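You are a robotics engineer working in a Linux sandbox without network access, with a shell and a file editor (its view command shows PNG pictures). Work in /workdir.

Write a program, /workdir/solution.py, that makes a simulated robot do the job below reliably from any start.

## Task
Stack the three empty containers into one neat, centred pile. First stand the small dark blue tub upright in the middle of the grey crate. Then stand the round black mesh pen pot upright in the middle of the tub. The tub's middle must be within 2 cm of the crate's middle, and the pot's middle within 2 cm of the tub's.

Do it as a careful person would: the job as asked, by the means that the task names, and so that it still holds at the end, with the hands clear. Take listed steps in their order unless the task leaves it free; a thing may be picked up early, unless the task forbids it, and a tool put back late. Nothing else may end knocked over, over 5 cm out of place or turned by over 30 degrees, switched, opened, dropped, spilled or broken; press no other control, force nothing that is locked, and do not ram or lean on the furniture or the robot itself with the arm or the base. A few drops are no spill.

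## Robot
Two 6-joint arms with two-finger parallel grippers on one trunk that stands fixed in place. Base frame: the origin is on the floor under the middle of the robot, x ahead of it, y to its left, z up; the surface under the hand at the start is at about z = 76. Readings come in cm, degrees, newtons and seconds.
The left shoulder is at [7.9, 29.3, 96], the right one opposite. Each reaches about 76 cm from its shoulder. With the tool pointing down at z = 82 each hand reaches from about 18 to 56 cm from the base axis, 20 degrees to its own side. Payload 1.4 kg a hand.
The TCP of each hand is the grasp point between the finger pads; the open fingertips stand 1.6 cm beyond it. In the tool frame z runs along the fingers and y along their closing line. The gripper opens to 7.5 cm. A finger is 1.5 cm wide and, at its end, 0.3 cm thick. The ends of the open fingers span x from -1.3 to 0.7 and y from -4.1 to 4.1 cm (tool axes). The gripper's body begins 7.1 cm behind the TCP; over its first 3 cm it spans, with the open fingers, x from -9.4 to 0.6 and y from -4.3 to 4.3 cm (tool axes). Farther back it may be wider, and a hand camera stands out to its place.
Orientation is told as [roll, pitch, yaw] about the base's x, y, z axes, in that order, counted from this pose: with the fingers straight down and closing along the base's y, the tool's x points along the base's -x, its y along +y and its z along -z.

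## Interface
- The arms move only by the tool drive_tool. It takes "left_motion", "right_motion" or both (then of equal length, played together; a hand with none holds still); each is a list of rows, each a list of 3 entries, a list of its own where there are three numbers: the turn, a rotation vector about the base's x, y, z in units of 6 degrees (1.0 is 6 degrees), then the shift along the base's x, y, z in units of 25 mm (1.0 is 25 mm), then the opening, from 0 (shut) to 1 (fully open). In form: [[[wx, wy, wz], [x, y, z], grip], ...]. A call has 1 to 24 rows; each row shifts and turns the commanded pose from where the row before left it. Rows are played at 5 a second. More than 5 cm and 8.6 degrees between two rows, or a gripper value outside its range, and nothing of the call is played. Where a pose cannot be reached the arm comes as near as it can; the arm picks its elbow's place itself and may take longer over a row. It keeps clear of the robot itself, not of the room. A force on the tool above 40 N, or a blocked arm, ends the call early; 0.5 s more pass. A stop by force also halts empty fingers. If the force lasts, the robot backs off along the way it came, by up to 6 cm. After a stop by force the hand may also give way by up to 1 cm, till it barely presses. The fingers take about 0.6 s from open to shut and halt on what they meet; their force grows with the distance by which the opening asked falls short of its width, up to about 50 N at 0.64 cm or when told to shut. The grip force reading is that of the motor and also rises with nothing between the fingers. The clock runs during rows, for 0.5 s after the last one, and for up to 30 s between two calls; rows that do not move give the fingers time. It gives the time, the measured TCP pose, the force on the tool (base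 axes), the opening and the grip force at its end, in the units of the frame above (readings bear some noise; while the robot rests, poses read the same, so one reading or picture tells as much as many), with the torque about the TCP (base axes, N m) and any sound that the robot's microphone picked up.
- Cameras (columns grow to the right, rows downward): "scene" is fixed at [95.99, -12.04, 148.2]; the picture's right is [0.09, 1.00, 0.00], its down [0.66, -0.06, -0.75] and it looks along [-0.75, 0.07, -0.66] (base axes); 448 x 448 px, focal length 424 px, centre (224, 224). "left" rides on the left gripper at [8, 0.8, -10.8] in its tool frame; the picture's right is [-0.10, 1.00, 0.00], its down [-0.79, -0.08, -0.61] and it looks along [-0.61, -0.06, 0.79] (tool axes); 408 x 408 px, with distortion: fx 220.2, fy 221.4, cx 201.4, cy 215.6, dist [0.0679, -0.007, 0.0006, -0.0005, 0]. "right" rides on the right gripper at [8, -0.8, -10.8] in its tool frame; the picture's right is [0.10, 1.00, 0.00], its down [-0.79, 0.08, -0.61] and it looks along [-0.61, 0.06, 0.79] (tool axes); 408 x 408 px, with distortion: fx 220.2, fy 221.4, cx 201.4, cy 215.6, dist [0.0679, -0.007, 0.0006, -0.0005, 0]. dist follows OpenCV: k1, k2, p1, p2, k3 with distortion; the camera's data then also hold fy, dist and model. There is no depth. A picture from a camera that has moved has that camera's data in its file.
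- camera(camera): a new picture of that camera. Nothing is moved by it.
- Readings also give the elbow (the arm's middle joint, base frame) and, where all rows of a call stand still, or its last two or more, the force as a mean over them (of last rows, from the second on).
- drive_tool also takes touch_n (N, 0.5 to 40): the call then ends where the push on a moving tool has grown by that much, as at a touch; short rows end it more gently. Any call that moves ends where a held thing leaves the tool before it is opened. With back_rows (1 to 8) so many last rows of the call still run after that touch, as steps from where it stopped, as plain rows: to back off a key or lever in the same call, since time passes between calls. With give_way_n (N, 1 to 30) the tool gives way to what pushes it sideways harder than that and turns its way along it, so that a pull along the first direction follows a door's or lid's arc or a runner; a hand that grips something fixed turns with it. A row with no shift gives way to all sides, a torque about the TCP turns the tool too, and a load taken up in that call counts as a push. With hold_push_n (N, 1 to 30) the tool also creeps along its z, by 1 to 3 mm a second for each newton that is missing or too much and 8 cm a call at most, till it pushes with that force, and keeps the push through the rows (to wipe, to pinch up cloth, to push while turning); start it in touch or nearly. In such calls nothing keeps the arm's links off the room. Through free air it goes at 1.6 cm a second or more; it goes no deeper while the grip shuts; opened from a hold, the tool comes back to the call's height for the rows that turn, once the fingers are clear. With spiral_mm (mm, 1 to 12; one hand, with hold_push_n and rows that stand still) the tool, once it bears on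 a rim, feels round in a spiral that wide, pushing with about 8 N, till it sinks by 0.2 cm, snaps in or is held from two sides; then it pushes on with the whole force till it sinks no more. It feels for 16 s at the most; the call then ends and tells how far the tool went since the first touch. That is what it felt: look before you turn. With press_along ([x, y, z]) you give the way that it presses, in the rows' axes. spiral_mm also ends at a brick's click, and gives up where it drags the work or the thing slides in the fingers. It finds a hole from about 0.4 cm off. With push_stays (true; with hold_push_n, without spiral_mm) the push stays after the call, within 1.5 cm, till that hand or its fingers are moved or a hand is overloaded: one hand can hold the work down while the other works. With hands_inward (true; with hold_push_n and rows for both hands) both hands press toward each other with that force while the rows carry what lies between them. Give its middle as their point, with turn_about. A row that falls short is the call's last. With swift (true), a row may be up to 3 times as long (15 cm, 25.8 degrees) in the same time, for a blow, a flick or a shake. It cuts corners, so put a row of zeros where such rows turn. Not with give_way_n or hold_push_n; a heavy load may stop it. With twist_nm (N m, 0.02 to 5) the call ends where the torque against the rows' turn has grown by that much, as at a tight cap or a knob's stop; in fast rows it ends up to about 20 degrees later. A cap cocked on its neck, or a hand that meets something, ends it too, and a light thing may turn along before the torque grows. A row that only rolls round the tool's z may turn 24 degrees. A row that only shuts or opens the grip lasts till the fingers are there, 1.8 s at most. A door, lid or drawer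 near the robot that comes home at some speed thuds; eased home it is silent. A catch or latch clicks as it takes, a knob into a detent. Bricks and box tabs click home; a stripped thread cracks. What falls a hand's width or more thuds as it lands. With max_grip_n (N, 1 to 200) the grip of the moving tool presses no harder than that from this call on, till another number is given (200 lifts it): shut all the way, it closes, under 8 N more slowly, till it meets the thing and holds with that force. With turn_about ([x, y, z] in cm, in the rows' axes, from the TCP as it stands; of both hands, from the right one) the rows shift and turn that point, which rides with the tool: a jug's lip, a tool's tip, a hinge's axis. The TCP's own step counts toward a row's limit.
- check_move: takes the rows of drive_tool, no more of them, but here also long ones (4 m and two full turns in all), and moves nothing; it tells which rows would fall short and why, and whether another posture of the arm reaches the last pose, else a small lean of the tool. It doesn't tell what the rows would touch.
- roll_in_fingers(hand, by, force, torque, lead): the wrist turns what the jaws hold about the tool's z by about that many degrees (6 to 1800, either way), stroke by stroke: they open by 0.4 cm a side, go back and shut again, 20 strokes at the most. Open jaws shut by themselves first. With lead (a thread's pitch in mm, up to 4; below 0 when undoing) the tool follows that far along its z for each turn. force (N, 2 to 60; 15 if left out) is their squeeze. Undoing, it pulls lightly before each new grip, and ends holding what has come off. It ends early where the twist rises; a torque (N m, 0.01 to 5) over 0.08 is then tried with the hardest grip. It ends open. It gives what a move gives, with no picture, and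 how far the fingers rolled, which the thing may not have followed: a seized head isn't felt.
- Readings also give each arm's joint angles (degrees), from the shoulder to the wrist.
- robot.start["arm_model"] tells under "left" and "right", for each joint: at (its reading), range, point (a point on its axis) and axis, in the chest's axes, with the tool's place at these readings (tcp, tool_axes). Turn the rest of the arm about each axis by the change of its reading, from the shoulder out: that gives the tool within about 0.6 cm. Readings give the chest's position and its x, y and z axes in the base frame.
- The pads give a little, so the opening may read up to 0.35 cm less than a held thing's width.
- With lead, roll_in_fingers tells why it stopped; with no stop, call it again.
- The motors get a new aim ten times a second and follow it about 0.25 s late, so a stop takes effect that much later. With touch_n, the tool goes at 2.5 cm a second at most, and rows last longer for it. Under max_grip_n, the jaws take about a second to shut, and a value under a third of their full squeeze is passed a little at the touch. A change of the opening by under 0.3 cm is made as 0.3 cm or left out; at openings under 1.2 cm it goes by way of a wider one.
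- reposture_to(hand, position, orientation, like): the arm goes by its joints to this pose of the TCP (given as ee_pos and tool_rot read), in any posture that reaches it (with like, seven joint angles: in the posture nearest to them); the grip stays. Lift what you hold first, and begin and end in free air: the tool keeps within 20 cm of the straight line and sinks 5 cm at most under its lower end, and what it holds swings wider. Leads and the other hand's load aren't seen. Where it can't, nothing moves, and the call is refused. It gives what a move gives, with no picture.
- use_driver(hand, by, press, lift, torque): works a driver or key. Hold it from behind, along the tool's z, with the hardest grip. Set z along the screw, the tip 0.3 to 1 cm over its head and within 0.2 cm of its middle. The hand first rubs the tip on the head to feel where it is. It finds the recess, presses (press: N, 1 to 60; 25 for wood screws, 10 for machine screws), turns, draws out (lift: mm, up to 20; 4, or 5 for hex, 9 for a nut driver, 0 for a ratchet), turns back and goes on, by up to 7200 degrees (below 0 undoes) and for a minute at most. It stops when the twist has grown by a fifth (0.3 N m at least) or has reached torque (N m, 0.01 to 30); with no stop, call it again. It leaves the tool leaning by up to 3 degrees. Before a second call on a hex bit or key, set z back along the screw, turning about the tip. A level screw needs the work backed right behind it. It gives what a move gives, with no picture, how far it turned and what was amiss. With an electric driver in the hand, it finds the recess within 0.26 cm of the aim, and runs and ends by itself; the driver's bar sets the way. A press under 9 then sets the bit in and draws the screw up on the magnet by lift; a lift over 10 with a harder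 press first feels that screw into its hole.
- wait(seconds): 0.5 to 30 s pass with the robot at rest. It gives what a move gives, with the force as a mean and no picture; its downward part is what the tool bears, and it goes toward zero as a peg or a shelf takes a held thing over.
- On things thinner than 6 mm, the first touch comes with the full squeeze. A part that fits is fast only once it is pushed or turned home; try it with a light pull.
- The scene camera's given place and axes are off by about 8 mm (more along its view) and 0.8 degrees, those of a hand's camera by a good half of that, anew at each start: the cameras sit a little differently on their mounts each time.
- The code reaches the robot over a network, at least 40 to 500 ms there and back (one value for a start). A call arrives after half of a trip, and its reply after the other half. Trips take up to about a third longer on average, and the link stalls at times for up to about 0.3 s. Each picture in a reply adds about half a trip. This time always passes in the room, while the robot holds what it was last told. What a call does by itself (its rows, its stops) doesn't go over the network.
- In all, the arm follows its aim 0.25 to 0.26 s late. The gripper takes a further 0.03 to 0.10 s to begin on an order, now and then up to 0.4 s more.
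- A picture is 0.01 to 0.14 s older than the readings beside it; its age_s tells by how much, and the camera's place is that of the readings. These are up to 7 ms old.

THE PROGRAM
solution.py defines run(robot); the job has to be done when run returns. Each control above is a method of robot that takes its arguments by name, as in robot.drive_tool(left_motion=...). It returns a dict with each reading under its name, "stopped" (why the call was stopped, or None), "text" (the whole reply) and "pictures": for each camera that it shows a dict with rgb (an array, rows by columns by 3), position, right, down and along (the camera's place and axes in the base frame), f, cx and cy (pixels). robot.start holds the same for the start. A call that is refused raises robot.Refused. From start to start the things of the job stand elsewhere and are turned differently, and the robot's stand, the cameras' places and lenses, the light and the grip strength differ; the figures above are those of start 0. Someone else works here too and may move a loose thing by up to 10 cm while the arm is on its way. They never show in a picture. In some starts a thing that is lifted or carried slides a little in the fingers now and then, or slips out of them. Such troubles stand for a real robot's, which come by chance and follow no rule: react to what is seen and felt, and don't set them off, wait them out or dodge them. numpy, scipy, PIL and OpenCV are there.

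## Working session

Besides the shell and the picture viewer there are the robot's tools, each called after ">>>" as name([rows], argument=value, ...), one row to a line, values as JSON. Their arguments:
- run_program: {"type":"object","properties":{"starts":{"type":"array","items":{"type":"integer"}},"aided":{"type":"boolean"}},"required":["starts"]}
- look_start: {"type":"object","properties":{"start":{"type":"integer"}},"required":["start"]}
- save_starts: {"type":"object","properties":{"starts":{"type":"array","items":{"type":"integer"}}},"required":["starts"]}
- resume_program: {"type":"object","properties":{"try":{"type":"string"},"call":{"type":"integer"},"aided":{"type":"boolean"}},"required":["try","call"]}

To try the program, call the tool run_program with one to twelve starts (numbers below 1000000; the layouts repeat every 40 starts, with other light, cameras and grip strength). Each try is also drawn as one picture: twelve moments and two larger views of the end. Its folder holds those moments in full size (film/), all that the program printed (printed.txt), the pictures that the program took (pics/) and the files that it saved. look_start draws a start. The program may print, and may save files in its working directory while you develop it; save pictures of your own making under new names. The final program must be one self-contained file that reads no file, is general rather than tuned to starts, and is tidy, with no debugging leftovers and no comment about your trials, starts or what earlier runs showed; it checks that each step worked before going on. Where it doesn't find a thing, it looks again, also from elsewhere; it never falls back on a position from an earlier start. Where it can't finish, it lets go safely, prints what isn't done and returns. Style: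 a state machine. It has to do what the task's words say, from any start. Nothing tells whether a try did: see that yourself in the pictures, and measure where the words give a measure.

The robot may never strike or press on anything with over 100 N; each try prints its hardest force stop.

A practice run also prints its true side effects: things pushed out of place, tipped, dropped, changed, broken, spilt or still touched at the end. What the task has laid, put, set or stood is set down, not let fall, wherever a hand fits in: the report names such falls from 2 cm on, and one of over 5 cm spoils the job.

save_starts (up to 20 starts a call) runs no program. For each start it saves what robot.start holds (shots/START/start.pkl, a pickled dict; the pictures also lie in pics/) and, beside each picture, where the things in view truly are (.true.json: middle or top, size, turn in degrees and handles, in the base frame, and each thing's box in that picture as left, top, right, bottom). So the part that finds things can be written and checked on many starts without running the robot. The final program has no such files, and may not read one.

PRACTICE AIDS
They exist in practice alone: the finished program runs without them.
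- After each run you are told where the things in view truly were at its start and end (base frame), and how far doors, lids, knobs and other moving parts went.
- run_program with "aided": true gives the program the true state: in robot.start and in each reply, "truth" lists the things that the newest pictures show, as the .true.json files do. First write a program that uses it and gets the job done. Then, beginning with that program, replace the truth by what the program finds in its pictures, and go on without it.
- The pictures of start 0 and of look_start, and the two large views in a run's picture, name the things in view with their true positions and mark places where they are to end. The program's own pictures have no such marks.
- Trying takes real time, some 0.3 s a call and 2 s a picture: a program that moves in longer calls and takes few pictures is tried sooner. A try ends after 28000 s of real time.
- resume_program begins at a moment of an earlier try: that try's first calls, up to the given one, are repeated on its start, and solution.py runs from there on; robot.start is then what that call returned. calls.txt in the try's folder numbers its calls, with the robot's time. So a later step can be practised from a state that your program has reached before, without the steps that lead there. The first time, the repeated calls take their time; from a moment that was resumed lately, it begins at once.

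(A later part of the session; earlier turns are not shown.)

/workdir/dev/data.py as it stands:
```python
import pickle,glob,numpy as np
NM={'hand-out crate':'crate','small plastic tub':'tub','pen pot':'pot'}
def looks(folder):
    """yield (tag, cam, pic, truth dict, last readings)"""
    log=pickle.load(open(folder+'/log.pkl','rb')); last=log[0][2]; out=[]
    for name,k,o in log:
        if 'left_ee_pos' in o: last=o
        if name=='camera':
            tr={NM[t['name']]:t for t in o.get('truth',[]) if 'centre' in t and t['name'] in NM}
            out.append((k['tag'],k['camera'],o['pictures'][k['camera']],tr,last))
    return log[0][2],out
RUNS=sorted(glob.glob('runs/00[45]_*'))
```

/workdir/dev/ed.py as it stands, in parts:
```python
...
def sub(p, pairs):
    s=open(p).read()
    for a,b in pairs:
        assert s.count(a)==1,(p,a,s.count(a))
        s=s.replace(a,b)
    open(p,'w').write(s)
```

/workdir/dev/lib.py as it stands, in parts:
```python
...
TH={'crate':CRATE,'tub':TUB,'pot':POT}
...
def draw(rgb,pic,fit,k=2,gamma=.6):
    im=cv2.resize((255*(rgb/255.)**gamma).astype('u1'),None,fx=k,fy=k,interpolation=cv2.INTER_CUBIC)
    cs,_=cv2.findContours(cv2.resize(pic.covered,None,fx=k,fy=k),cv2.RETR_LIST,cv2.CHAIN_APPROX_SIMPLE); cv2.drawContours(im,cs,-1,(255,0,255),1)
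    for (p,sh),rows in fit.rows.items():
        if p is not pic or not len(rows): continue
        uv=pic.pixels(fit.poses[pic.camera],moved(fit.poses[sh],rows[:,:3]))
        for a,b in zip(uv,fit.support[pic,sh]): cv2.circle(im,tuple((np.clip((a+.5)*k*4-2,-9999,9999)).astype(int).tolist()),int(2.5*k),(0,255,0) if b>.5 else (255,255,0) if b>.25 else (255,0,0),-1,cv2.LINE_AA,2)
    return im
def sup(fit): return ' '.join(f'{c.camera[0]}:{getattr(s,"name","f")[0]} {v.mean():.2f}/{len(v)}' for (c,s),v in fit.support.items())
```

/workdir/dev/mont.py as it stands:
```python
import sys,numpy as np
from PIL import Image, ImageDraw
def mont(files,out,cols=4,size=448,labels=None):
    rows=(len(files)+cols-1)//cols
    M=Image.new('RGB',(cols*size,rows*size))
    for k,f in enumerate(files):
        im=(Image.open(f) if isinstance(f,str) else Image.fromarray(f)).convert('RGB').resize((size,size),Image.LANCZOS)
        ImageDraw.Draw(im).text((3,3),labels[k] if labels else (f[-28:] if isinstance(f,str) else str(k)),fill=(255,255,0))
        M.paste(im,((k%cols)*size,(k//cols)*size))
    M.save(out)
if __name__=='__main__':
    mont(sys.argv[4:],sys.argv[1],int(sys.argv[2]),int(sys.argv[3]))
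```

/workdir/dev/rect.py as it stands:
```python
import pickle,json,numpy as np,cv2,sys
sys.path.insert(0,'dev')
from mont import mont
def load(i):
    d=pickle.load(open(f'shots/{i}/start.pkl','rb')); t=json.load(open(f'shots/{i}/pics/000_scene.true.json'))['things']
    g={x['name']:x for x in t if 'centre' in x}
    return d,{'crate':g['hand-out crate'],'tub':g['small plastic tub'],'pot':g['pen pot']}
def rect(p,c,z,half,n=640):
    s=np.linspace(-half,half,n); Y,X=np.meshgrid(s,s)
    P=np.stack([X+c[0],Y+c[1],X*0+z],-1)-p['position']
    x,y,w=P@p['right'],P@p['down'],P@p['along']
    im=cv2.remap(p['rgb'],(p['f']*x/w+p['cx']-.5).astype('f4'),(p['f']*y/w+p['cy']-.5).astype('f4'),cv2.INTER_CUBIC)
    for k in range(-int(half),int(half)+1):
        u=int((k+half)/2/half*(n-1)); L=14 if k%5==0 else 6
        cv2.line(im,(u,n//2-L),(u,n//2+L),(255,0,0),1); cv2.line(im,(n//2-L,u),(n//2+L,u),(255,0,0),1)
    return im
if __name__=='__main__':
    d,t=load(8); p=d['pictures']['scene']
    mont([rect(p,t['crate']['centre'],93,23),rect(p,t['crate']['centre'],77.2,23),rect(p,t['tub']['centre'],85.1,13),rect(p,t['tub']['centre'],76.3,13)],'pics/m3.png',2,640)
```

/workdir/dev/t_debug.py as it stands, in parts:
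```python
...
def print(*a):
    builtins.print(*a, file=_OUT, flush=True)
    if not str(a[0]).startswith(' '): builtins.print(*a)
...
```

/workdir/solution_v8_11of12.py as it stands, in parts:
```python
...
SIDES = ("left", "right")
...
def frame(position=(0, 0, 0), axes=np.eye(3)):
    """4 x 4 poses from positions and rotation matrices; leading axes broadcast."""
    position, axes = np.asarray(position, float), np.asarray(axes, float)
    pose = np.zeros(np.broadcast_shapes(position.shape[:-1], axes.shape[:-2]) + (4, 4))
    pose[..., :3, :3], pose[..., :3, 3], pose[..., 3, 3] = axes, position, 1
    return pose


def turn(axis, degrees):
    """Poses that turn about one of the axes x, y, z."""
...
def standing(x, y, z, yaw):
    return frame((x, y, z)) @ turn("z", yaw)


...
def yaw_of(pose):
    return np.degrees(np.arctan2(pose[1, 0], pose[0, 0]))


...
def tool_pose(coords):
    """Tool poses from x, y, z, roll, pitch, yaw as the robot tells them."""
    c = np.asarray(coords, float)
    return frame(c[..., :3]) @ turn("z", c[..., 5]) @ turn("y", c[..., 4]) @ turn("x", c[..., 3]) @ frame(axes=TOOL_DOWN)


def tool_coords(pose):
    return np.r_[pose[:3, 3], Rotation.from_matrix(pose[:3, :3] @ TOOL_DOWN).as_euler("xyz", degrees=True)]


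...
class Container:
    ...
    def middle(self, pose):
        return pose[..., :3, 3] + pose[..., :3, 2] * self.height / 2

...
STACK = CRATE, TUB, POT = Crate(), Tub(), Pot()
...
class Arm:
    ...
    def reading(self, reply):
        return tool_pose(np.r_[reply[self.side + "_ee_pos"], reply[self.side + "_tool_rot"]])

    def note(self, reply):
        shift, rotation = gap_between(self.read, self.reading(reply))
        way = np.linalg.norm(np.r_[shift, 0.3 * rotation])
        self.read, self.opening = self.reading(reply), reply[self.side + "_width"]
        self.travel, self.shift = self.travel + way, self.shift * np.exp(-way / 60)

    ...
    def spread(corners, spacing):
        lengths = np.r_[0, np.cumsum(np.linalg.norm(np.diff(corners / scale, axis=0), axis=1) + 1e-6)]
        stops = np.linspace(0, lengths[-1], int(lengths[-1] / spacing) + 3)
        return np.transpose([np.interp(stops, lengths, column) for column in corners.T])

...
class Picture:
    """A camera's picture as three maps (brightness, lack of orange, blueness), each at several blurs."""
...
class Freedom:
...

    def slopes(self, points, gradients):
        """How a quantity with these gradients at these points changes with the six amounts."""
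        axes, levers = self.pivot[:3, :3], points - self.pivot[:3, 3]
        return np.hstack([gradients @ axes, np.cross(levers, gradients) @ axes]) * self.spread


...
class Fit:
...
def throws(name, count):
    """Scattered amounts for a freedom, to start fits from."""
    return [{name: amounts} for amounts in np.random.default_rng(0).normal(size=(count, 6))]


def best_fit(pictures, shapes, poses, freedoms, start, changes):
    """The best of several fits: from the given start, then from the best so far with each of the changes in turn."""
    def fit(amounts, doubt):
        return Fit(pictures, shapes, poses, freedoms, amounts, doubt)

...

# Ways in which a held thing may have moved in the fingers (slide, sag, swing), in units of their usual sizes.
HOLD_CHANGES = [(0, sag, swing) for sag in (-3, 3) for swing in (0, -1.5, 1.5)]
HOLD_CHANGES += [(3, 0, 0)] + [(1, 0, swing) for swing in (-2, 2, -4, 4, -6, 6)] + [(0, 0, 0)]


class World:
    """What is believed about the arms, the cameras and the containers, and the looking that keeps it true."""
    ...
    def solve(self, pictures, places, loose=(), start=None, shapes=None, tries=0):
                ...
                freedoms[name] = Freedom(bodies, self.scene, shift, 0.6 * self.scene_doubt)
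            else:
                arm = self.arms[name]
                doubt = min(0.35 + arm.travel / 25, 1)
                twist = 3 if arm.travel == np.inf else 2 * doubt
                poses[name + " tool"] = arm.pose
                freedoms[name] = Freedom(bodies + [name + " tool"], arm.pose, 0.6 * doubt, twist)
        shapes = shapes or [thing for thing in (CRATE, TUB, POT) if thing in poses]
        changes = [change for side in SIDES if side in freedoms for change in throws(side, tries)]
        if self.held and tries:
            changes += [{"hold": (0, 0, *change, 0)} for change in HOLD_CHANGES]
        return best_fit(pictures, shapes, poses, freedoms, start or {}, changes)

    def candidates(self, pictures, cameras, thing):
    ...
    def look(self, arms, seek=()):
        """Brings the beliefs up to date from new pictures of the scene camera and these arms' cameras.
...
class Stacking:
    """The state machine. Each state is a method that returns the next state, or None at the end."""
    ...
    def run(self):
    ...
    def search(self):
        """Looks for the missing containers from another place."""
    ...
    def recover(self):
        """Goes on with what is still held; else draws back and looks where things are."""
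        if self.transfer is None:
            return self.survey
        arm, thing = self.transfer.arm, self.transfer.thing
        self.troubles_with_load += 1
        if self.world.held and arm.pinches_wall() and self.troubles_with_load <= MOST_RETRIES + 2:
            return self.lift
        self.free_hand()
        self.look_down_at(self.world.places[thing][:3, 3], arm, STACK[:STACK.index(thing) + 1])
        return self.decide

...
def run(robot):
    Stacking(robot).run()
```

```bash
cd /workdir && export OMP_NUM_THREADS=1 OPENBLAS_NUM_THREADS=1 && cat > dev/replay.py <<'EOF'
"""replay.py RUN START LAST : feeds a try's pictures to the program again; saves the beliefs before each look"""
from lib import *
import json,copy
from PIL import Image
RUN,START,LAST=sys.argv[1],sys.argv[2],int(sys.argv[3])
def pic(f):
    d=json.load(open(f[:-3]+'json')); d['rgb']=np.array(Image.open(f).convert('RGB')); return d
class End(Exception): pass
class Fake:
    class Refused(Exception): pass
    def __init__(s):
        s.start=pickle.load(open(f'shots/{START}/start.pkl','rb')); s.files=[f for f in sorted(glob.glob(f'runs/{RUN}/pics/*.png')) if '/000_' not in f]
        s.mount={a:np.linalg.inv(tool_pose(np.r_[s.start[a+'_ee_pos'],s.start[a+'_tool_rot']]))@Picture(a,s.start['pictures'][a]).told for a in SIDES}
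        s.state={k:v for k,v in s.start.items() if k[:4] in('left','righ')}; s.shown=[]
    def camera(s,camera):
        f=s.files.pop(0); assert camera in f,(camera,f); s.shown.append(f)
        if int(f.split('/')[-1][:3])>LAST: raise End
        return {'pictures':{camera:pic(f)}}
    def drive_tool(s,**k):
        a='left' if 'left_motion' in k else 'right'; g=k[a+'_motion'][-1][2]
        s.state[a+'_width']=g*7.5 if g else .6
        c=tool_coords(J.world.arms[a].command); s.state[a+'_ee_pos'],s.state[a+'_tool_rot']=c[:3],c[3:]
        return dict(s.state,stopped=None,text='')
R=Fake(); J=Stacking(R); look=World.look; SAVE={}
def look2(w,arms,seek=()):
    arms=list(arms)
    for a,f in zip(arms,R.files[1:]):
        c=tool_coords(Picture(a.side,pic(f)).told@np.linalg.inv(R.mount[a.side])); R.state[a.side+'_ee_pos'],R.state[a.side+'_tool_rot']=c[:3],c[3:]; a.note(R.state); a.command=a.read
    n=R.files[0].split('/')[-1][:3]
    SAVE[n]=dict(files=R.files[:1+len(arms)],sides=[a.side for a in arms],seek=[t.name for t in seek],places={t.name:p for t,p in w.places.items()},missing=[t.name for t in w.missing],
        held=w.held and (w.held[0].side,w.held[1].name,w.held[2]),scene=(w.scene,w.scene_doubt),arms={s:{k:v for k,v in vars(a).items() if k!='robot'} for s,a in w.arms.items()})
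    ok=look(w,arms,seek); f=w.fit; a=arms[-1]
    print(n,sys._getframe(1).f_code.co_name,[t.name[0] for t in seek],'miss',[t.name[0] for t in w.missing],*[f'{t.name[0]}{t.middle(f.poses[t]).round(1).tolist()}{yaw_of(f.poses[t]):.0f}' for t in STACK if t in f.poses],
          'h',a.shift.round(1).tolist(),Rotation.from_matrix(a.twist).as_rotvec(degrees=True).round(1).tolist(),sup(f),('hold',(f.amounts['hold']).round(1).tolist()) if w.held else '',flush=True)
    for p,fn in zip(w.pictures,SAVE[n]['files']): Image.fromarray(draw(pic(fn)['rgb'],p,f)).save(f'/tmp/rp_{n}_{p.camera}.png')
    return ok
World.look=look2
try: J.run()
except End: pass
finally: pickle.dump(SAVE,open(f'/tmp/rp_{START}.pkl','wb'))
EOF
timeout 570 python3 dev/replay.py 038_start1083 1083 215 2>&1 | cut -c1-260
```

```text
006 survey ['c', 't', 'p'] miss [] c[46.6, -7.4, 84.5]90 t[43.8, 23.7, 80.6]-0 p[37.7, -37.4, 80.9]0 h [-0.5, -0.3, -0.6] [-1.6, 4.1, 1.7] s:c 0.71/425 s:t 0.83/170 s:p 0.83/158 l:c 0.60/121 l:t 0.80/152 r:c 0.65/338 r:p 0.62/198 
012 approach ['t'] miss [] c[46.6, -7.4, 84.5]90 t[43.8, 23.7, 80.6]-1 p[37.8, -37.4, 80.9]0 h [-0.5, -0.3, -0.3] [-2.5, 3.6, -1.8] s:c 0.73/425 s:t 0.83/152 s:p 0.84/158 l:c 0.61/22 l:t 0.89/77 
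017 approach ['t'] miss [] c[46.7, -7.4, 84.5]90 t[43.8, 23.8, 80.6]-1 p[37.9, -37.3, 80.9]0 h [-0.6, -0.5, -0.3] [-2.4, 3.4, -1.6] s:c 0.73/425 s:t 0.83/144 s:p 0.84/158 l:c 0.61/11 l:t 0.90/73 
021 grasp ['t'] miss [] c[46.7, -7.3, 84.5]90 t[43.8, 23.8, 80.6]-0 p[37.9, -37.3, 80.9]0 h [-0.4, -0.4, -0.6] [-1.0, 3.5, -2.4] s:c 0.73/425 s:t 0.82/129 s:p 0.84/158 l:t 0.56/95 
028 look_at_load [] miss [] c[46.7, -7.4, 84.5]90 t[43.1, 24.0, 83.2]-0 p[37.9, -37.3, 80.9]0 h [-0.5, -0.2, -0.8] [-1.3, 3.7, -2.2] s:c 0.74/441 s:t 0.85/131 s:p 0.84/158 l:c 0.57/2 l:t 0.78/58 ('hold', [-0.1, -0.3, -0.2, -0.6, -0.1, 0.0])
031 look_at_load [] miss [] c[46.8, -7.3, 84.5]90 t[43.5, 26.7, 83.5]-0 p[38.0, -37.2, 80.9]0 h [-0.6, -0.4, -0.9] [-1.0, 3.9, -2.1] s:c 0.74/441 s:t 0.86/130 s:p 0.84/158 l:c 0.38/3 l:t 0.80/59 ('hold', [0.1, -0.1, -0.1, -0.1, -0.0, 0.1])
037 look_at_load [] miss [] c[46.8, -7.3, 84.5]90 t[43.8, 26.5, 80.2]-0 p[38.0, -37.2, 80.9]0 h [-0.6, -0.3, -1.0] [-1.0, 3.6, -2.3] s:c 0.74/441 s:t 0.87/136 s:p 0.84/158 l:c 0.42/8 l:t 0.79/68 ('hold', [1.5, 0.1, 2.8, -0.1, 0.2, 0.0])
043 look_at_load [] miss [] c[46.8, -7.3, 84.5]90 t[43.8, 26.7, 81.8]-0 p[38.0, -37.2, 80.9]0 h [-0.6, -0.4, -1.1] [-0.9, 3.8, -2.3] s:c 0.75/441 s:t 0.88/136 s:p 0.84/158 l:c 0.37/8 l:t 0.80/68 ('hold', [-0.1, -0.0, 0.1, 0.1, -0.0, -0.0])
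050 inspect ['t'] miss [] c[46.7, -7.3, 84.5]90 t[44.9, 26.8, 80.6]0 p[38.0, -37.2, 80.9]0 h [-0.4, -0.4, -0.4] [-1.6, 3.9, -1.7] s:c 0.74/441 s:t 0.84/151 s:p 0.84/158 l:c 0.47/39 l:t 0.61/112 
055 approach ['t'] miss [] c[46.7, -7.3, 84.5]90 t[44.9, 26.8, 80.6]1 p[38.0, -37.2, 80.9]0 h [-0.3, -0.0, -0.4] [-2.9, 2.7, -1.7] s:c 0.73/441 s:t 0.84/147 s:p 0.84/158 l:c 0.74/30 l:t 0.93/81 
059 approach ['t'] miss [] c[46.7, -7.3, 84.5]90 t[44.9, 26.8, 80.6]1 p[37.9, -37.2, 80.9]0 h [-0.2, 0.1, -0.4] [-3.2, 2.5, -1.7] s:c 0.73/441 s:t 0.84/139 s:p 0.84/158 l:c 0.88/19 l:t 0.94/76 
063 grasp ['t'] miss [] c[46.7, -7.3, 84.5]90 t[44.9, 26.8, 80.6]1 p[37.9, -37.2, 80.9]0 h [-0.2, 0.0, -0.6] [-3.7, 2.5, -1.5] s:c 0.73/441 s:t 0.84/127 s:p 0.84/158 l:c 0.89/14 l:t 0.91/59 
068 look_at_load [] miss [] c[46.7, -7.3, 84.5]90 t[44.1, 26.7, 82.4]1 p[38.0, -37.2, 80.9]0 h [-0.3, 0.1, -0.7] [-3.2, 2.7, -1.6] s:c 0.73/441 s:t 0.87/127 s:p 0.84/158 l:c 0.92/20 l:t 0.91/39 ('hold', [-0.2, -0.0, -0.2, 0.1, -0.0, -0.1])
073 look_at_load ['c'] miss [] c[46.7, -7.4, 84.5]90 t[46.3, -0.8, 101.0]-73 p[38.0, -37.3, 80.9]0 h [-0.3, 0.5, -1.0] [-1.6, 4.3, -1.8] s:c 0.72/397 s:t 0.67/176 s:p 0.84/158 l:c 0.84/169 l:t 0.78/40 ('hold', [0.0, -0.1, 1.0, 0.2, 0.0, -0.1])
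077 look_at_load [] miss [] c[46.8, -7.4, 84.5]90 t[46.3, -6.8, 84.2]-90 p[38.0, -37.2, 80.9]0 h [0.0, 0.6, -1.1] [-0.7, 4.4, -2.5] s:c 0.68/309 s:t 0.76/137 s:p 0.84/158 l:c 0.88/35 l:t 0.81/40 ('hold', [0.3, 0.0, -0.1, -0.1, 0.1, 0.2])
082 look_at_load [] miss [] c[46.8, -7.4, 84.5]90 t[46.9, -7.2, 82.6]-90 p[38.0, -37.2, 80.9]0 h [0.1, 0.6, -1.0] [-0.5, 4.7, -2.5] s:c 0.69/325 s:t 0.78/128 s:p 0.84/158 l:c 0.87/36 l:t 0.83/40 ('hold', [0.1, -0.0, -0.0, 0.1, -0.0, -0.1])
092 look_down_at ['c', 't'] miss [] c[46.9, -7.3, 84.5]90 t[47.0, -7.3, 81.8]-90 p[38.0, -37.2, 80.9]0 h [-0.1, 0.1, -0.8] [-2.9, 3.5, -1.7] s:c 0.70/350 s:t 0.52/125 s:p 0.85/158 l:c 0.74/331 l:t 0.54/203 l:p 0.92/20 
098 approach ['p'] miss [] c[46.8, -7.4, 84.5]90 t[47.1, -7.2, 81.8]-90 p[38.1, -37.1, 80.9]0 h [-0.0, 0.5, -0.6] [-4.2, 1.9, 2.8] s:c 0.71/349 s:t 0.66/101 s:p 0.82/158 r:c 0.44/61 r:t 0.66/39 r:p 0.60/196 
102 approach ['p'] miss [] c[46.8, -7.4, 84.5]90 t[47.1, -7.2, 81.8]-90 p[38.1, -37.1, 80.9]0 h [0.0, 0.5, -0.7] [-3.8, 2.4, 2.5] s:c 0.71/349 s:t 0.68/99 s:p 0.82/139 r:c 0.34/38 r:p 0.64/183 
105 grasp ['p'] miss [] c[46.8, -7.4, 84.5]90 t[47.1, -7.2, 81.8]-90 p[38.0, -37.2, 80.9]0 h [-0.0, 0.5, -0.5] [-3.9, 2.6, 2.5] s:c 0.72/350 s:t 0.69/99 s:p 0.86/88 r:c 0.17/23 r:p 0.65/159 
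112 look_at_load [] miss [] c[46.8, -7.4, 84.5]90 t[47.2, -7.2, 81.8]-90 p[38.0, -37.1, 84.3]-1 h [-0.2, 0.4, -0.6] [-3.0, 3.3, 2.8] s:c 0.72/350 s:t 0.68/99 s:p 0.90/108 r:c 0.40/19 r:p 0.61/130 ('hold', [-0.4, 0.1, -0.3, -2.4, -0.3, 0.6])
117 look_at_load ['t'] miss [] c[46.8, -7.6, 84.5]90 t[47.1, -3.4, 81.8]-90 p[46.5, -7.9, 95.2]0 h [-0.4, 2.2, -0.7] [-2.3, 3.5, 2.1] s:c 0.67/329 s:t 0.35/100 s:p 0.34/153 r:c 0.55/153 r:t 0.62/162 r:p 0.17/131 ('hold', [0.1, -0.2, 0.4, 0.7, 1.4, -0.2])
carry: the pot is not in the fingers
120 look_at_load ['c', 't'] miss [] c[46.8, -7.6, 84.5]90 t[47.1, -3.5, 81.8]-90 p[46.3, -7.9, 98.5]-1 h [-0.4, 2.2, -0.7] [-2.3, 3.7, 2.1] s:c 0.67/336 s:t 0.38/100 s:p 0.22/132 r:c 0.53/152 r:t 0.63/147 r:p 0.27/133 ('hold', [0.1, 0.5, 0.5, 0.0, 1.7, -0.1])
lift: the pot is not in the fingers
124 look_at_load ['c', 't'] miss [] c[46.9, -7.6, 84.5]90 t[47.2, -3.5, 81.8]-90 p[46.3, -7.9, 100.7]-0 h [-0.5, 2.0, -1.0] [-2.3, 3.6, 2.0] s:c 0.67/341 s:t 0.43/100 s:p 0.21/131 r:c 0.54/145 r:t 0.58/136 r:p 0.27/134 ('hold', [0.2, 0.0, -0.4, 0.3, -0.1, -0.2
lift: the pot is not in the fingers
127 look_at_load ['c', 't'] miss [] c[46.7, -7.7, 84.5]90 t[47.0, -3.6, 81.8]-91 p[47.8, -7.2, 102.3]0 h [-0.2, 2.1, -1.4] [-2.6, 4.4, 1.9] s:c 0.68/344 s:t 0.45/100 s:p 0.19/160 r:c 0.48/126 r:t 0.51/110 r:p 0.33/137 ('hold', [-0.8, 0.7, 3.3, 0.8, -0.2, -0.3]
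lift: the pot is not in the fingers
130 look_at_load ['c', 't'] miss [] c[46.5, -7.8, 84.5]90 t[46.9, -3.8, 81.8]-91 p[49.6, -6.2, 104.1]1 h [0.3, 2.3, -2.0] [-3.2, 4.9, 1.7] s:c 0.69/344 s:t 0.43/99 s:p 0.21/192 r:c 0.45/99 r:t 0.57/74 r:p 0.50/142 ('hold', [-0.2, 0.6, 2.5, -0.3, -0.1, 0.2])
133 look_at_load [] miss [] c[46.7, -7.8, 84.5]90 t[46.9, -3.7, 81.8]-91 p[48.9, -8.4, 109.9]-2 h [-0.8, -0.1, -0.2] [-2.7, 4.6, 4.3] s:c 0.65/344 s:t 0.37/113 s:p 0.26/155 r:c 0.21/92 r:t 0.77/52 r:p 0.48/144 ('hold', [0.4, 0.0, -0.2, 0.2, -0.3, -0.2])
align: the right hand is not near where it should be
145 look_at_load ['c', 't'] miss [] c[46.6, -7.7, 84.5]90 t[49.1, -7.2, 81.8]-83 p[42.6, -10.0, 99.7]-4 h [-0.6, -1.5, -0.6] [-0.8, 4.7, 1.7] s:c 0.72/345 s:t 0.80/80 s:p 0.19/182 r:c 0.65/234 r:t 0.61/185 r:p 0.16/151 ('hold', [-0.2, -0.9, 2.4, 0.8, 0.7, 0.1]
lift: the pot is not in the fingers
Traceback (most recent call last):
  File "/workdir/dev/replay.py", line 38, in <module>
    try: J.run()
         ~~~~~^^
  File "<string>", line 1067, in run
  File "<string>", line 1368, in recover
  File "<string>", line 1098, in look_down_at
  File "/workdir/dev/replay.py", line 32, in look2
    ok=look(w,arms,seek); f=w.fit; a=arms[-1]
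  File "<string>", line 986, in look
  File "<string>", line 895, in picture
  File "/workdir/dev/replay.py", line 16, in camera
    f=s.files.pop(0); assert camera in f,(camera,f); s.shown.append(f)
                             ^^^^^^^^^^^
AssertionError: ('right', 'runs/038_start1083/pics/151_left.png')
```

```bash
cd /workdir && export OMP_NUM_THREADS=1 OPENBLAS_NUM_THREADS=1 && cat > dev/state.py <<'EOF'
from lib import *
import json
from PIL import Image
def pic(f):
    if isinstance(f,dict): return f
    d=json.load(open(f[:-3]+'json')); d['rgb']=np.array(Image.open(f).convert('RGB')); return d
class Cam:
    def __init__(s,start,files): s.start=start; s.files=list(files)
    def camera(s,camera): return {'pictures':{camera:pic(s.files.pop(0))}}
def world_at(start,S):
    w=World(Cam(start,S['files']))
    for s,a in w.arms.items(): vars(a).update({k:(v.copy() if hasattr(v,'copy') else v) for k,v in S['arms'][s].items()})
    w.places={TH[n]:p for n,p in S['places'].items()}; w.missing={TH[n] for n in S['missing']}
    w.held=S['held'] and (w.arms[S['held'][0]],TH[S['held'][1]],S['held'][2]); w.scene,w.scene_doubt=S['scene']
    return w,[w.arms[s] for s in S['sides']],[TH[n] for n in S['seek']]
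def tell(w,a):
    f=w.fit
    return ' '.join([f'{f.score:.0f}',*[f'{t.name[0]}{t.middle(f.poses[t]).round(1).tolist()}' for t in STACK if t in f.poses],'h',str(a.shift.round(1).tolist()),str(Rotation.from_matrix(a.twist).as_rotvec(degrees=True).round(1).tolist()),sup(f)])
EOF
cat > dev/e26.py <<'EOF'
from state import *
start=pickle.load(open('shots/1083/start.pkl','rb')); SV=pickle.load(open('/tmp/rp_1083.pkl','rb'))
S=SV['117']
for dx,dy in [(0,0)]+[(2*np.cos(a),2*np.sin(a)) for a in np.arange(8)*np.pi/4]:
    w,arms,seek=world_at(start,S); a=arms[0]
    if dx==dy==0: print('prior',a.shift,Rotation.from_matrix(a.twist).as_rotvec(degrees=True),a.travel)
    a.shift=a.shift+(dx,dy,0); t=time.time(); w.look(arms,seek); print(f'{dx:.1f} {dy:.1f}',tell(w,a),w.fit.amounts['hold'].round(1).tolist(),f'{time.time()-t:.1f}s')
EOF
python3 dev/e26.py | cut -c1-270
```

```text
prior [-0.10  0.23 -0.33] [-3.01  3.31  2.82] 32.332001445384755
0.0 0.0 196 c[46.8, -7.6, 84.5] t[47.1, -3.4, 81.8] p[46.5, -7.9, 95.2] h [-0.4, 2.2, -0.7] [-2.3, 3.5, 2.1] s:c 0.67/329 s:t 0.35/100 s:p 0.34/153 r:c 0.55/153 r:t 0.62/162 r:p 0.17/131 [0.1, -0.2, 0.4, 0.7, 1.4, -0.2] 5.0s
2.0 0.0 188 c[47.0, -7.6, 84.5] t[47.3, -3.4, 81.8] p[46.8, -7.8, 95.3] h [-0.1, 2.3, -0.6] [-2.4, 3.9, 2.0] s:c 0.66/327 s:t 0.35/100 s:p 0.34/151 r:c 0.55/152 r:t 0.62/162 r:p 0.18/132 [0.1, -0.3, 0.3, 0.6, 1.3, -0.3] 4.6s
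1.4 1.4 196 c[46.9, -7.5, 84.5] t[47.2, -3.3, 81.8] p[46.8, -7.7, 95.4] h [-0.2, 2.4, -0.6] [-2.2, 4.0, 2.1] s:c 0.66/326 s:t 0.35/100 s:p 0.33/135 r:c 0.55/151 r:t 0.62/162 r:p 0.19/131 [0.1, -0.3, 0.2, 0.7, 1.2, -0.3] 4.8s
0.0 2.0 198 c[46.8, -7.4, 84.5] t[47.1, -3.3, 81.8] p[46.5, -7.7, 95.3] h [-0.4, 2.5, -0.6] [-2.1, 3.8, 2.1] s:c 0.66/329 s:t 0.34/101 s:p 0.32/132 r:c 0.55/150 r:t 0.63/162 r:p 0.17/132 [0.1, -0.4, 0.2, 0.8, 1.3, -0.3] 5.3s
-1.4 1.4 198 c[46.7, -7.5, 84.5] t[46.9, -3.3, 81.8] p[46.2, -7.8, 94.7] h [-0.6, 2.4, -0.7] [-2.0, 3.5, 2.1] s:c 0.66/332 s:t 0.33/102 s:p 0.31/148 r:c 0.55/152 r:t 0.63/161 r:p 0.23/129 [0.1, -0.3, 1.2, 0.1, 3.2, 0.1] 5.3s
-2.0 0.0 184 c[46.7, -7.6, 84.5] t[46.9, -3.4, 81.8] p[46.2, -7.9, 95.1] h [-0.7, 2.2, -0.7] [-2.2, 3.0, 2.2] s:c 0.67/331 s:t 0.29/112 s:p 0.33/155 r:c 0.54/153 r:t 0.61/162 r:p 0.16/131 [0.1, -0.2, 0.5, 0.7, 1.5, -0.2] 5.4s
-1.4 -1.4 271 c[46.7, -7.4, 84.5] t[47.0, -7.4, 81.8] p[47.5, -11.1, 93.3] h [-0.3, -1.5, -0.7] [-2.0, 4.6, 1.9] s:c 0.70/331 s:t 0.50/100 s:p 0.62/153 r:c 0.71/149 r:t 0.54/162 r:p 0.15/137 [-0.5, 0.2, 3.8, 0.9, 0.3, -0.1] 5.6s
-0.0 -2.0 281 c[46.8, -7.4, 84.5] t[47.1, -7.4, 81.8] p[47.7, -11.1, 93.3] h [-0.1, -1.5, -0.7] [-2.1, 4.7, 1.9] s:c 0.70/330 s:t 0.50/99 s:p 0.69/153 r:c 0.70/147 r:t 0.54/162 r:p 0.15/140 [-0.5, 0.4, 3.8, 1.1, 0.4, -0.2] 5.0s
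1.4 -1.4 254 c[46.9, -7.4, 84.5] t[47.3, -7.4, 81.8] p[47.7, -11.1, 93.3] h [0.1, -1.5, -0.7] [-2.2, 4.8, 1.8] s:c 0.70/328 s:t 0.49/99 s:p 0.59/141 r:c 0.70/144 r:t 0.54/162 r:p 0.15/139 [-0.3, 0.2, 3.7, 0.8, 0.2, 0.0] 6.2s
```

```bash
cd /workdir && export OMP_NUM_THREADS=1 OPENBLAS_NUM_THREADS=1 && python3 - <<'EOF'
import re,glob,numpy as np
H=[];tags=[]
for f in sorted(glob.glob('runs/*/dbg.txt')):
    if int(f.split('/')[1][:3])<12: continue
    for l in open(f):
        m=re.search(r' h\[([^\]]*)\]\[([^\]]*)\]',l)
        if m: H.append([float(x) for x in (m[1]+','+m[2]).split(',')]); tags.append(f.split('/')[1])
H=np.array(H); print(len(H),len(set(tags)))
np.set_printoptions(precision=2,suppress=True)
print('std',H.std(0),'mean',H.mean(0))
n=np.linalg.norm(H[:,:2],axis=1)
print('xy pct',np.percentile(n,[50,90,97,99,99.7,100]))
per={}
for t,v in zip(tags,n): per[t]=max(per.get(t,0),v)
print('per run max',np.percentile(list(per.values()),[50,75,90,95,100]))
print([(t,round(v,1)) for t,v in per.items() if v>2])
EOF
cat > /tmp/e27.py <<'EOF'
import sys; sys.path.insert(0,'dev')
from state import *
start=pickle.load(open('shots/1083/start.pkl','rb')); SV=pickle.load(open('/tmp/rp_1083.pkl','rb')); S=SV['117']; ims=[]
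for slide in (0,2.6):
    w,arms,seek=world_at(start,S); a=arms[0]; a.shift=a.shift+(0,-2,0); w.held=(a,POT,w.held[2]@frame((0,0,-slide))); w.look(arms,seek); print(slide,tell(w,a),w.fit.amounts['hold'].round(1).tolist())
    ims.append(draw(pic(S['files'][1])['rgb'],w.pictures[1],w.fit)[:600,100:700])
mont(ims,'/tmp/m2.png',2,560)
EOF
python3 /tmp/e27.py | cut -c1-270
```

```text
3004 118
std [0.39 0.53 0.45 1.6  2.44 2.27] mean [ 0.23 -0.02 -0.24 -0.35  0.5   0.28]
xy pct [0.5  1.06 1.49 2.02 2.42 3.19]
per run max [1.14 1.46 1.82 2.25 3.19]
[('014_start130', np.float64(2.2)), ('015_start130', np.float64(2.2)), ('015_start145', np.float64(3.2)), ('016_start150', np.float64(2.2)), ('017_start210', np.float64(2.3)), ('031_start249', np.float64(2.8)), ('033_start250', np.float64(2.2)), ('037_start262', np.float64(2.6)), ('037_start263', np.float64(2.6))]
0 281 c[46.8, -7.4, 84.5] t[47.1, -7.4, 81.8] p[47.7, -11.1, 93.3] h [-0.1, -1.5, -0.7] [-2.1, 4.7, 1.9] s:c 0.70/330 s:t 0.50/99 s:p 0.69/153 r:c 0.70/147 r:t 0.54/162 r:p 0.15/140 [-0.5, 0.4, 3.8, 1.1, 0.4, -0.2]
2.6 358 c[46.8, -7.4, 84.5] t[47.1, -7.4, 81.8] p[46.2, -11.6, 92.1] h [-0.3, -1.4, -0.6] [-1.6, 4.4, 1.9] s:c 0.70/329 s:t 0.52/101 s:p 0.72/154 r:c 0.69/151 r:t 0.55/162 r:p 0.57/156 [0.8, 0.4, 0.9, 1.3, 0.7, -0.6]
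```

View /tmp/m2.png

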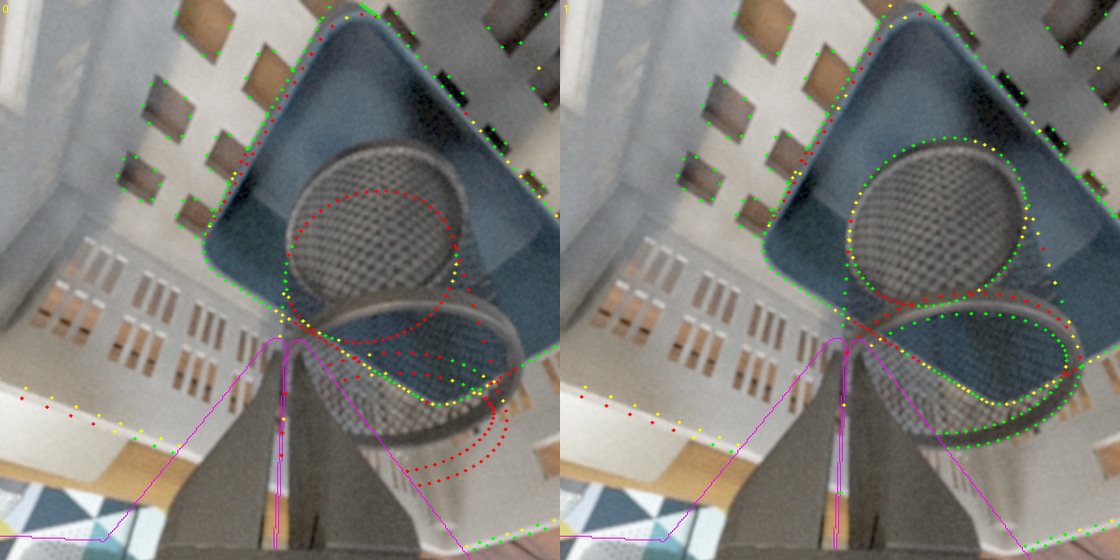

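```bash
cd /workdir && export OMP_NUM_THREADS=1 OPENBLAS_NUM_THREADS=1 && PYTHONPATH=dev python3 - <<'EOF'
from ed import sub
sub('src/d_see.py',[
("""    def slopes(self, points, gradients):
""","""    def amounts_for(self, shift, turns=(0, 0, 0)):
        \"\"\"The amounts that make this shift, given in base axes, along with these amounts of its turns.\"\"\"
        return np.r_[shift @ self.pivot[:3, :3] / self.spread[:3], turns]

    def slopes(self, points, gradients):
""")])
sub('src/e_world.py',[
("""# Ways in which a held thing may have moved in the fingers (slide, sag, swing), in units of their usual sizes.
HOLD_CHANGES = [(0, sag, swing) for sag in (-3, 3) for swing in (0, -1.5, 1.5)]
HOLD_CHANGES += [(3, 0, 0)] + [(1, 0, swing) for swing in (-2, 2, -4, 4, -6, 6)] + [(0, 0, 0)]
""","""# Ways in which a held thing may have moved in the fingers: slide (cm down), sag and swing (in their usual sizes).
HOLD_CHANGES = [(0, sag, swing) for sag in (-3, 3) for swing in (0, -1.5, 1.5)]
HOLD_CHANGES += [(0.6, 0, swing) for swing in (-2, 2, -4, 4, -6, 6)]
HOLD_CHANGES += [(slide, 0, swing) for slide in (1.5, 2.8) for swing in (0, -1.5, 1.5)] + [(0, 0, 0)]
# Shifts of a hand that are tried after a long move: the crate's floor also suits a picture one hole off.
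FAR_SHIFTS = 2.0 * turn("z", np.arange(0, 360, 45))[:, :3, 0]
LONG_MOVE = 12
"""),
("""        changes = [change for side in SIDES if side in freedoms for change in throws(side, tries)]
        if self.held and tries:
            changes += [{"hold": (0, 0, *change, 0)} for change in HOLD_CHANGES]
        return best_fit(pictures, shapes, poses, freedoms, start or {}, changes)
""","""        return best_fit(pictures, shapes, poses, freedoms, start or {}, self.other_starts(freedoms, tries) if tries else [])

    def other_starts(self, freedoms, tries):
        \"\"\"Changes to start further fits from, for hands and holds that are farther off than usual.\"\"\"
        changes = []
        for side in (side for side in SIDES if side in freedoms):
            if self.arms[side].travel > LONG_MOVE:
                changes += [{side: freedoms[side].amounts_for(shift)} for shift in FAR_SHIFTS]
            changes += throws(side, tries)
        if self.held:
            changes += [{"hold": freedoms["hold"].amounts_for((0, 0, -slide), (sag, swing, 0))}
                        for slide, sag, swing in HOLD_CHANGES]
        return changes
""")])
sub('src/f_job.py',[
("""        self.troubles_with_load += 1
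""","""        arm.travel += 2 * LONG_MOVE  # where the hand is may be what was wrong
        self.troubles_with_load += 1
""")])
EOF
python3 dev/e26.py | cut -c1-270
cat > dev/e28.py <<'EOF'
from state import *
if len(sys.argv)>1: exec(open(sys.argv[1]).read().split('STACK = CRATE')[1].split('\n',1)[1],vars(sys.modules['lib'])); import lib,state; state.World=lib.World
start=pickle.load(open('shots/1083/start.pkl','rb')); SV=pickle.load(open('/tmp/rp_1083.pkl','rb')); S=dict(SV['117'],held=None)
files=[f for f in sorted(glob.glob('runs/038_start1083/pics/*.png')) if 194<=int(f.split('/')[-1][:3])<=325]; S['files']=files
w,arms,_=world_at(start,S); a=arms[0]; w.places[POT]=standing(38.8,-40.3,76,0)
mount=np.linalg.inv(a.reading(start))@Picture('right',start['pictures']['right']).told
for fs,fh in zip(files[::2],files[1::2]):
    c=tool_coords(Picture('right',pic(fh)).told@np.linalg.inv(mount)); a.note({'right_ee_pos':c[:3],'right_tool_rot':c[3:],'right_width':3.6})
    n=fh.split('/')[-1][:3]; tr=a.travel; w.look(arms,[TUB]); print(n,c.round().astype(int).tolist(),f'tr{tr:.0f}',tell(w,a),flush=True)
EOF
(timeout 300 python3 dev/e28.py solution_v8_11of12.py > /tmp/old.txt 2>&1 & timeout 300 python3 dev/e28.py > /tmp/new.txt 2>&1; wait); cut -c1-250 /tmp/old.txt | sed 's/ p\[[^]]*\]//; s/ s:p [^ ]*//'
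```

```text
prior [-0.10  0.23 -0.33] [-3.01  3.31  2.82] 32.332001445384755
0.0 0.0 324 c[46.8, -7.3, 84.5] t[47.1, -7.3, 81.8] p[46.3, -11.5, 92.2] h [-0.4, -1.3, -0.7] [-1.6, 4.2, 1.9] s:c 0.70/329 s:t 0.51/101 s:p 0.64/141 r:c 0.70/153 r:t 0.55/162 r:p 0.58/152 [1.8, 0.7, 4.9, 1.6, 1.0, -0.6] 10.7s
2.0 0.0 216 c[46.6, -7.3, 84.5] t[51.4, -7.2, 81.8] p[50.5, -11.2, 92.4] h [3.7, -0.9, -0.4] [-0.1, 3.6, 1.9] s:c 0.70/323 s:t 0.24/77 s:p 0.24/165 r:c 0.55/136 r:t 0.55/197 r:p 0.58/153 [1.8, 0.8, 4.9, 1.5, 1.0, -0.8] 7.4s
1.4 1.4 233 c[46.9, -7.5, 84.5] t[47.2, -3.3, 81.8] p[46.4, -7.8, 92.3] h [-0.3, 2.4, -0.6] [-2.2, 3.6, 2.1] s:c 0.66/326 s:t 0.35/100 s:p 0.29/153 r:c 0.55/152 r:t 0.62/162 r:p 0.58/151 [1.8, 0.6, 4.8, 1.6, 1.0, -0.6] 7.5s
0.0 2.0 237 c[46.8, -7.4, 84.5] t[47.0, -3.3, 81.8] p[46.2, -7.8, 92.3] h [-0.5, 2.4, -0.6] [-2.1, 3.4, 2.1] s:c 0.66/329 s:t 0.33/102 s:p 0.29/147 r:c 0.54/153 r:t 0.63/161 r:p 0.58/150 [1.8, 0.5, 4.8, 1.5, 1.0, -0.6] 7.8s
-1.4 1.4 230 c[46.7, -7.5, 84.5] t[46.9, -3.3, 81.8] p[46.0, -7.9, 92.3] h [-0.7, 2.3, -0.7] [-2.1, 3.0, 2.1] s:c 0.66/332 s:t 0.29/114 s:p 0.29/158 r:c 0.54/153 r:t 0.62/162 r:p 0.58/150 [1.8, 0.5, 4.8, 1.4, 1.0, -0.7] 10.3s
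-2.0 0.0 322 c[46.7, -7.3, 84.5] t[46.9, -7.3, 81.8] p[46.1, -11.5, 92.2] h [-0.6, -1.3, -0.7] [-1.5, 4.0, 1.9] s:c 0.69/326 s:t 0.51/101 s:p 0.62/166 r:c 0.69/152 r:t 0.55/160 r:p 0.58/152 [1.8, 0.7, 4.9, 1.5, 1.0, -0.7] 6.9s
-1.4 -1.4 336 c[46.7, -7.4, 84.5] t[46.9, -7.4, 81.8] p[46.1, -11.6, 92.2] h [-0.5, -1.4, -0.7] [-1.5, 4.0, 1.9] s:c 0.70/324 s:t 0.51/102 s:p 0.68/156 r:c 0.69/152 r:t 0.56/160 r:p 0.59/154 [1.7, 0.8, 4.9, 1.6, 1.0, -0.8] 8.1s
-0.0 -2.0 340 c[46.8, -7.4, 84.5] t[47.0, -7.4, 81.8] p[46.3, -11.6, 92.2] h [-0.4, -1.4, -0.7] [-1.6, 4.2, 1.9] s:c 0.70/329 s:t 0.51/101 s:p 0.69/153 r:c 0.69/152 r:t 0.56/162 r:p 0.59/154 [1.8, 0.8, 4.9, 1.7, 1.0, -0.7] 7.0s
1.4 -1.4 328 c[46.9, -7.4, 84.5] t[47.2, -7.4, 81.8] p[46.4, -11.6, 92.2] h [-0.2, -1.4, -0.7] [-1.6, 4.3, 1.9] s:c 0.69/327 s:t 0.51/101 s:p 0.67/144 r:c 0.70/152 r:t 0.56/162 r:p 0.58/153 [1.8, 0.8, 4.9, 1.8, 1.0, -0.6] 7.5s
195 [39, -36, 91, 3, -25, -10] tr61 290 c[46.8, -7.6, 84.5] h [0.0, -0.1, -0.8] [-1.0, 4.7, 3.8] s:c 0.61/441 r:c 0.34/47 r:p 0.70/188
200 [43, -6, 93, -9, -24, 103] tr45 331 c[46.8, -7.5, 84.5] t[49.4, -7.0, 81.8] h [-0.1, -1.9, -0.5] [-4.1, 2.4, 3.1] s:c 0.70/312 s:t 0.84/80 r:c 0.70/98 r:t 0.79/77
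202 [43, -6, 93, -9, -24, 103] tr0 333 c[46.8, -7.5, 84.5] t[49.4, -7.0, 81.8] h [-0.0, -2.0, -0.5] [-4.2, 2.1, 3.1] s:c 0.69/308 s:t 0.83/80 r:c 0.71/99 r:t 0.76/77
207 [43, -6, 90, -11, -22, 103] tr3 327 c[46.8, -7.5, 84.5] t[49.4, -7.0, 81.8] h [-0.1, -2.0, -0.7] [-4.0, 1.7, 2.8] s:c 0.69/310 s:t 0.77/74 r:c 0.82/71 r:t 0.84/75
210 [44, -6, 85, -12, -22, 103] tr5 319 c[46.8, -7.4, 84.5] t[49.3, -7.0, 81.8] h [-0.1, -2.0, -0.8] [-4.0, 1.4, 2.7] s:c 0.71/326 s:t 0.71/65 r:c 0.84/50 r:t 0.86/68
216 [43, -6, 86, -8, -20, 101] tr2 261 c[46.8, -7.5, 84.5] t[48.9, -7.5, 81.8] h [0.0, -1.9, -1.4] [-6.3, 1.7, 3.6] s:c 0.71/327 s:t 0.43/70 r:c 0.60/46 r:t 0.62/60
219 [40, -6, 87, -8, -20, 94] tr3 189 c[46.8, -7.4, 84.5] h [0.2, -2.1, -1.2] [-6.3, 1.6, 3.2] s:c 0.59/408 r:c 0.19/195
222 [41, -6, 86, -10, -21, 94] tr1 261 c[46.9, -7.4, 84.5] t[45.3, -7.9, 81.8] h [-0.0, -2.0, -1.2] [-6.4, 1.9, 3.5] s:c 0.69/328 s:t 0.67/127 r:t 0.18/54
230 [40, -9, 107, -5, -20, 33] tr28 336 c[46.9, -7.6, 84.5] t[47.4, -3.4, 81.8] h [-0.5, 1.6, -0.7] [-2.0, 3.3, 1.3] s:c 0.68/350 s:t 0.43/97 r:c 0.51/261 r:t 0.62/182
234 [40, -41, 92, -1, -24, 32] tr35 358 c[46.8, -7.5, 84.5] t[47.4, -7.2, 81.8] h [0.0, 0.5, -0.7] [-4.2, 1.6, 3.0] s:c 0.71/343 s:t 0.73/96 r:c 0.43/67 r:t 0.69/35 r:p 0.66/193
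238 [40, -44, 90, -5, -22, 33] tr4 322 c[46.8, -7.5, 84.5] t[47.4, -7.2, 81.8] h [0.0, 0.6, -0.7] [-4.2, 2.1, 2.6] s:c 0.72/343 s:t 0.74/96 r:c 0.35/35 r:p 0.59/185
241 [40, -44, 84, -5, -22, 33] tr6 307 c[46.8, -7.6, 84.5] t[47.4, -7.2, 81.8] h [-0.0, 0.6, -0.6] [-4.2, 2.1, 2.5] s:c 0.72/343 s:t 0.74/96 r:c 0.27/21 r:p 0.69/160
245 [40, -44, 86, -4, -21, 33] tr2 172 c[46.7, -7.8, 84.5] t[47.3, -7.5, 81.8] h [-0.1, 0.8, -0.5] [-3.6, 2.9, 2.3] s:c 0.73/344 s:t 0.75/96 r:c 0.09/28 r:p 0.24/173
249 [49, -13, 99, -5, -23, 33] tr34 152 c[46.8, -7.9, 84.5] t[47.4, -3.2, 81.8] h [-0.2, 1.3, -0.9] [-3.7, 3.1, 2.1] s:c 0.66/322 s:t 0.32/96 r:c 0.43/126 r:t 0.54/145
252 [49, -13, 102, -5, -23, 33] tr3 173 c[46.8, -8.0, 84.5] t[47.4, -3.7, 81.8] h [-0.3, 1.5, -1.0] [-2.9, 3.5, 2.0] s:c 0.67/327 s:t 0.44/97 r:c 0.46/130 r:t 0.54/133
256 [40, -46, 88, -8, -23, 35] tr37 185 c[46.9, -8.0, 84.5] t[47.5, -7.7, 81.8] h [-0.7, 0.8, -0.2] [-2.3, 3.9, 0.7] s:c 0.72/344 s:t 0.74/96 r:c 0.34/27 r:p 0.32/163
261 [40, -44, 85, -9, -23, 34] tr3 183 c[46.8, -8.1, 84.5] t[47.4, -7.7, 81.8] h [-0.7, 0.6, -0.5] [-1.8, 3.1, 0.7] s:c 0.72/344 s:t 0.74/96 r:c 0.32/23 r:p 0.37/156
270 [41, -44, 91, -10, -24, 34] tr6 296 c[46.7, -7.5, 84.5] t[47.4, -7.2, 81.8] h [-0.6, 0.4, -0.6] [-3.2, 1.7, 1.1] s:c 0.71/343 s:t 0.74/96 r:c 0.37/35 r:p 0.51/191
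275 [42, -4, 93, -10, -23, 92] tr43 316 c[46.7, -7.4, 84.5] t[47.3, -7.1, 81.8] h [-0.1, -1.7, -0.7] [-4.0, 3.2, 2.4] s:c 0.70/317 s:t 0.71/96 r:c 0.62/93 r:t 0.74/77
279 [41, -5, 90, -11, -22, 95] tr3 319 c[46.7, -7.4, 84.5] t[47.3, -7.1, 81.8] h [-0.3, -1.9, -0.9] [-4.2, 2.3, 2.3] s:c 0.69/305 s:t 0.71/91 r:c 0.80/56 r:t 0.84/75
282 [42, -6, 86, -13, -22, 96] tr5 309 c[46.7, -7.4, 84.5] t[47.3, -7.1, 81.8] h [-0.2, -1.9, -0.8] [-4.1, 2.1, 2.2] s:c 0.70/320 s:t 0.70/81 r:c 0.82/33 r:t 0.84/68
288 [41, -12, 108, -5, -20, 32] tr29 431 c[46.8, -7.4, 84.5] t[47.2, -7.1, 81.8] h [-0.6, -1.3, -0.7] [-1.2, 4.2, 1.1] s:c 0.71/344 s:t 0.66/99 r:c 0.67/281 r:t 0.61/184
292 [42, -6, 93, -9, -23, 93] tr24 340 c[46.7, -7.3, 84.5] t[47.3, -7.1, 81.8] h [-0.1, -1.8, -0.6] [-4.1, 2.7, 2.6] s:c 0.70/320 s:t 0.74/96 r:c 0.74/87 r:t 0.77/83
297 [41, -6, 90, -11, -21, 96] tr4 323 c[46.7, -7.3, 84.5] t[47.3, -7.0, 81.8] h [-0.2, -2.0, -0.8] [-4.0, 2.1, 2.6] s:c 0.69/304 s:t 0.72/90 r:c 0.85/56 r:t 0.84/74
300 [42, -5, 86, -13, -22, 96] tr4 312 c[46.7, -7.3, 84.5] t[47.3, -7.0, 81.8] h [-0.2, -2.0, -0.8] [-4.0, 2.0, 2.4] s:c 0.71/320 s:t 0.72/82 r:c 0.81/30 r:t 0.88/66
306 [41, -13, 107, -5, -20, 32] tr29 432 c[46.7, -7.3, 84.5] t[47.2, -7.0, 81.8] h [-0.6, -1.2, -0.7] [-1.2, 4.3, 1.1] s:c 0.71/344 s:t 0.67/99 r:c 0.66/283 r:t 0.62/181
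310 [42, -6, 93, -9, -24, 93] tr24 337 c[46.7, -7.2, 84.5] t[47.3, -7.0, 81.8] h [-0.2, -1.7, -0.7] [-4.0, 2.7, 2.6] s:c 0.70/318 s:t 0.74/96 r:c 0.72/92 r:t 0.77/82
313 [41, -6, 91, -10, -23, 95] tr3 321 c[46.7, -7.2, 84.5] t[47.3, -6.9, 81.8] h [-0.1, -1.8, -0.7] [-4.0, 2.3, 2.8] s:c 0.69/305 s:t 0.73/91 r:c 0.83/52 r:t 0.83/76
316 [42, -6, 84, -11, -21, 96] tr6 308 c[46.7, -7.2, 84.5] t[47.3, -6.9, 81.8] h [-0.1, -1.9, -0.7] [-4.0, 2.2, 2.6] s:c 0.71/320 s:t 0.70/79 r:c 0.82/32 r:t 0.82/65
322 [41, -12, 107, -5, -20, 32] tr30 431 c[46.7, -7.2, 84.5] t[47.2, -7.0, 81.8] h [-0.7, -1.2, -0.7] [-1.1, 4.0, 1.3] s:c 0.71/344 s:t 0.67/98 r:c 0.68/279 r:t 0.60/180
```

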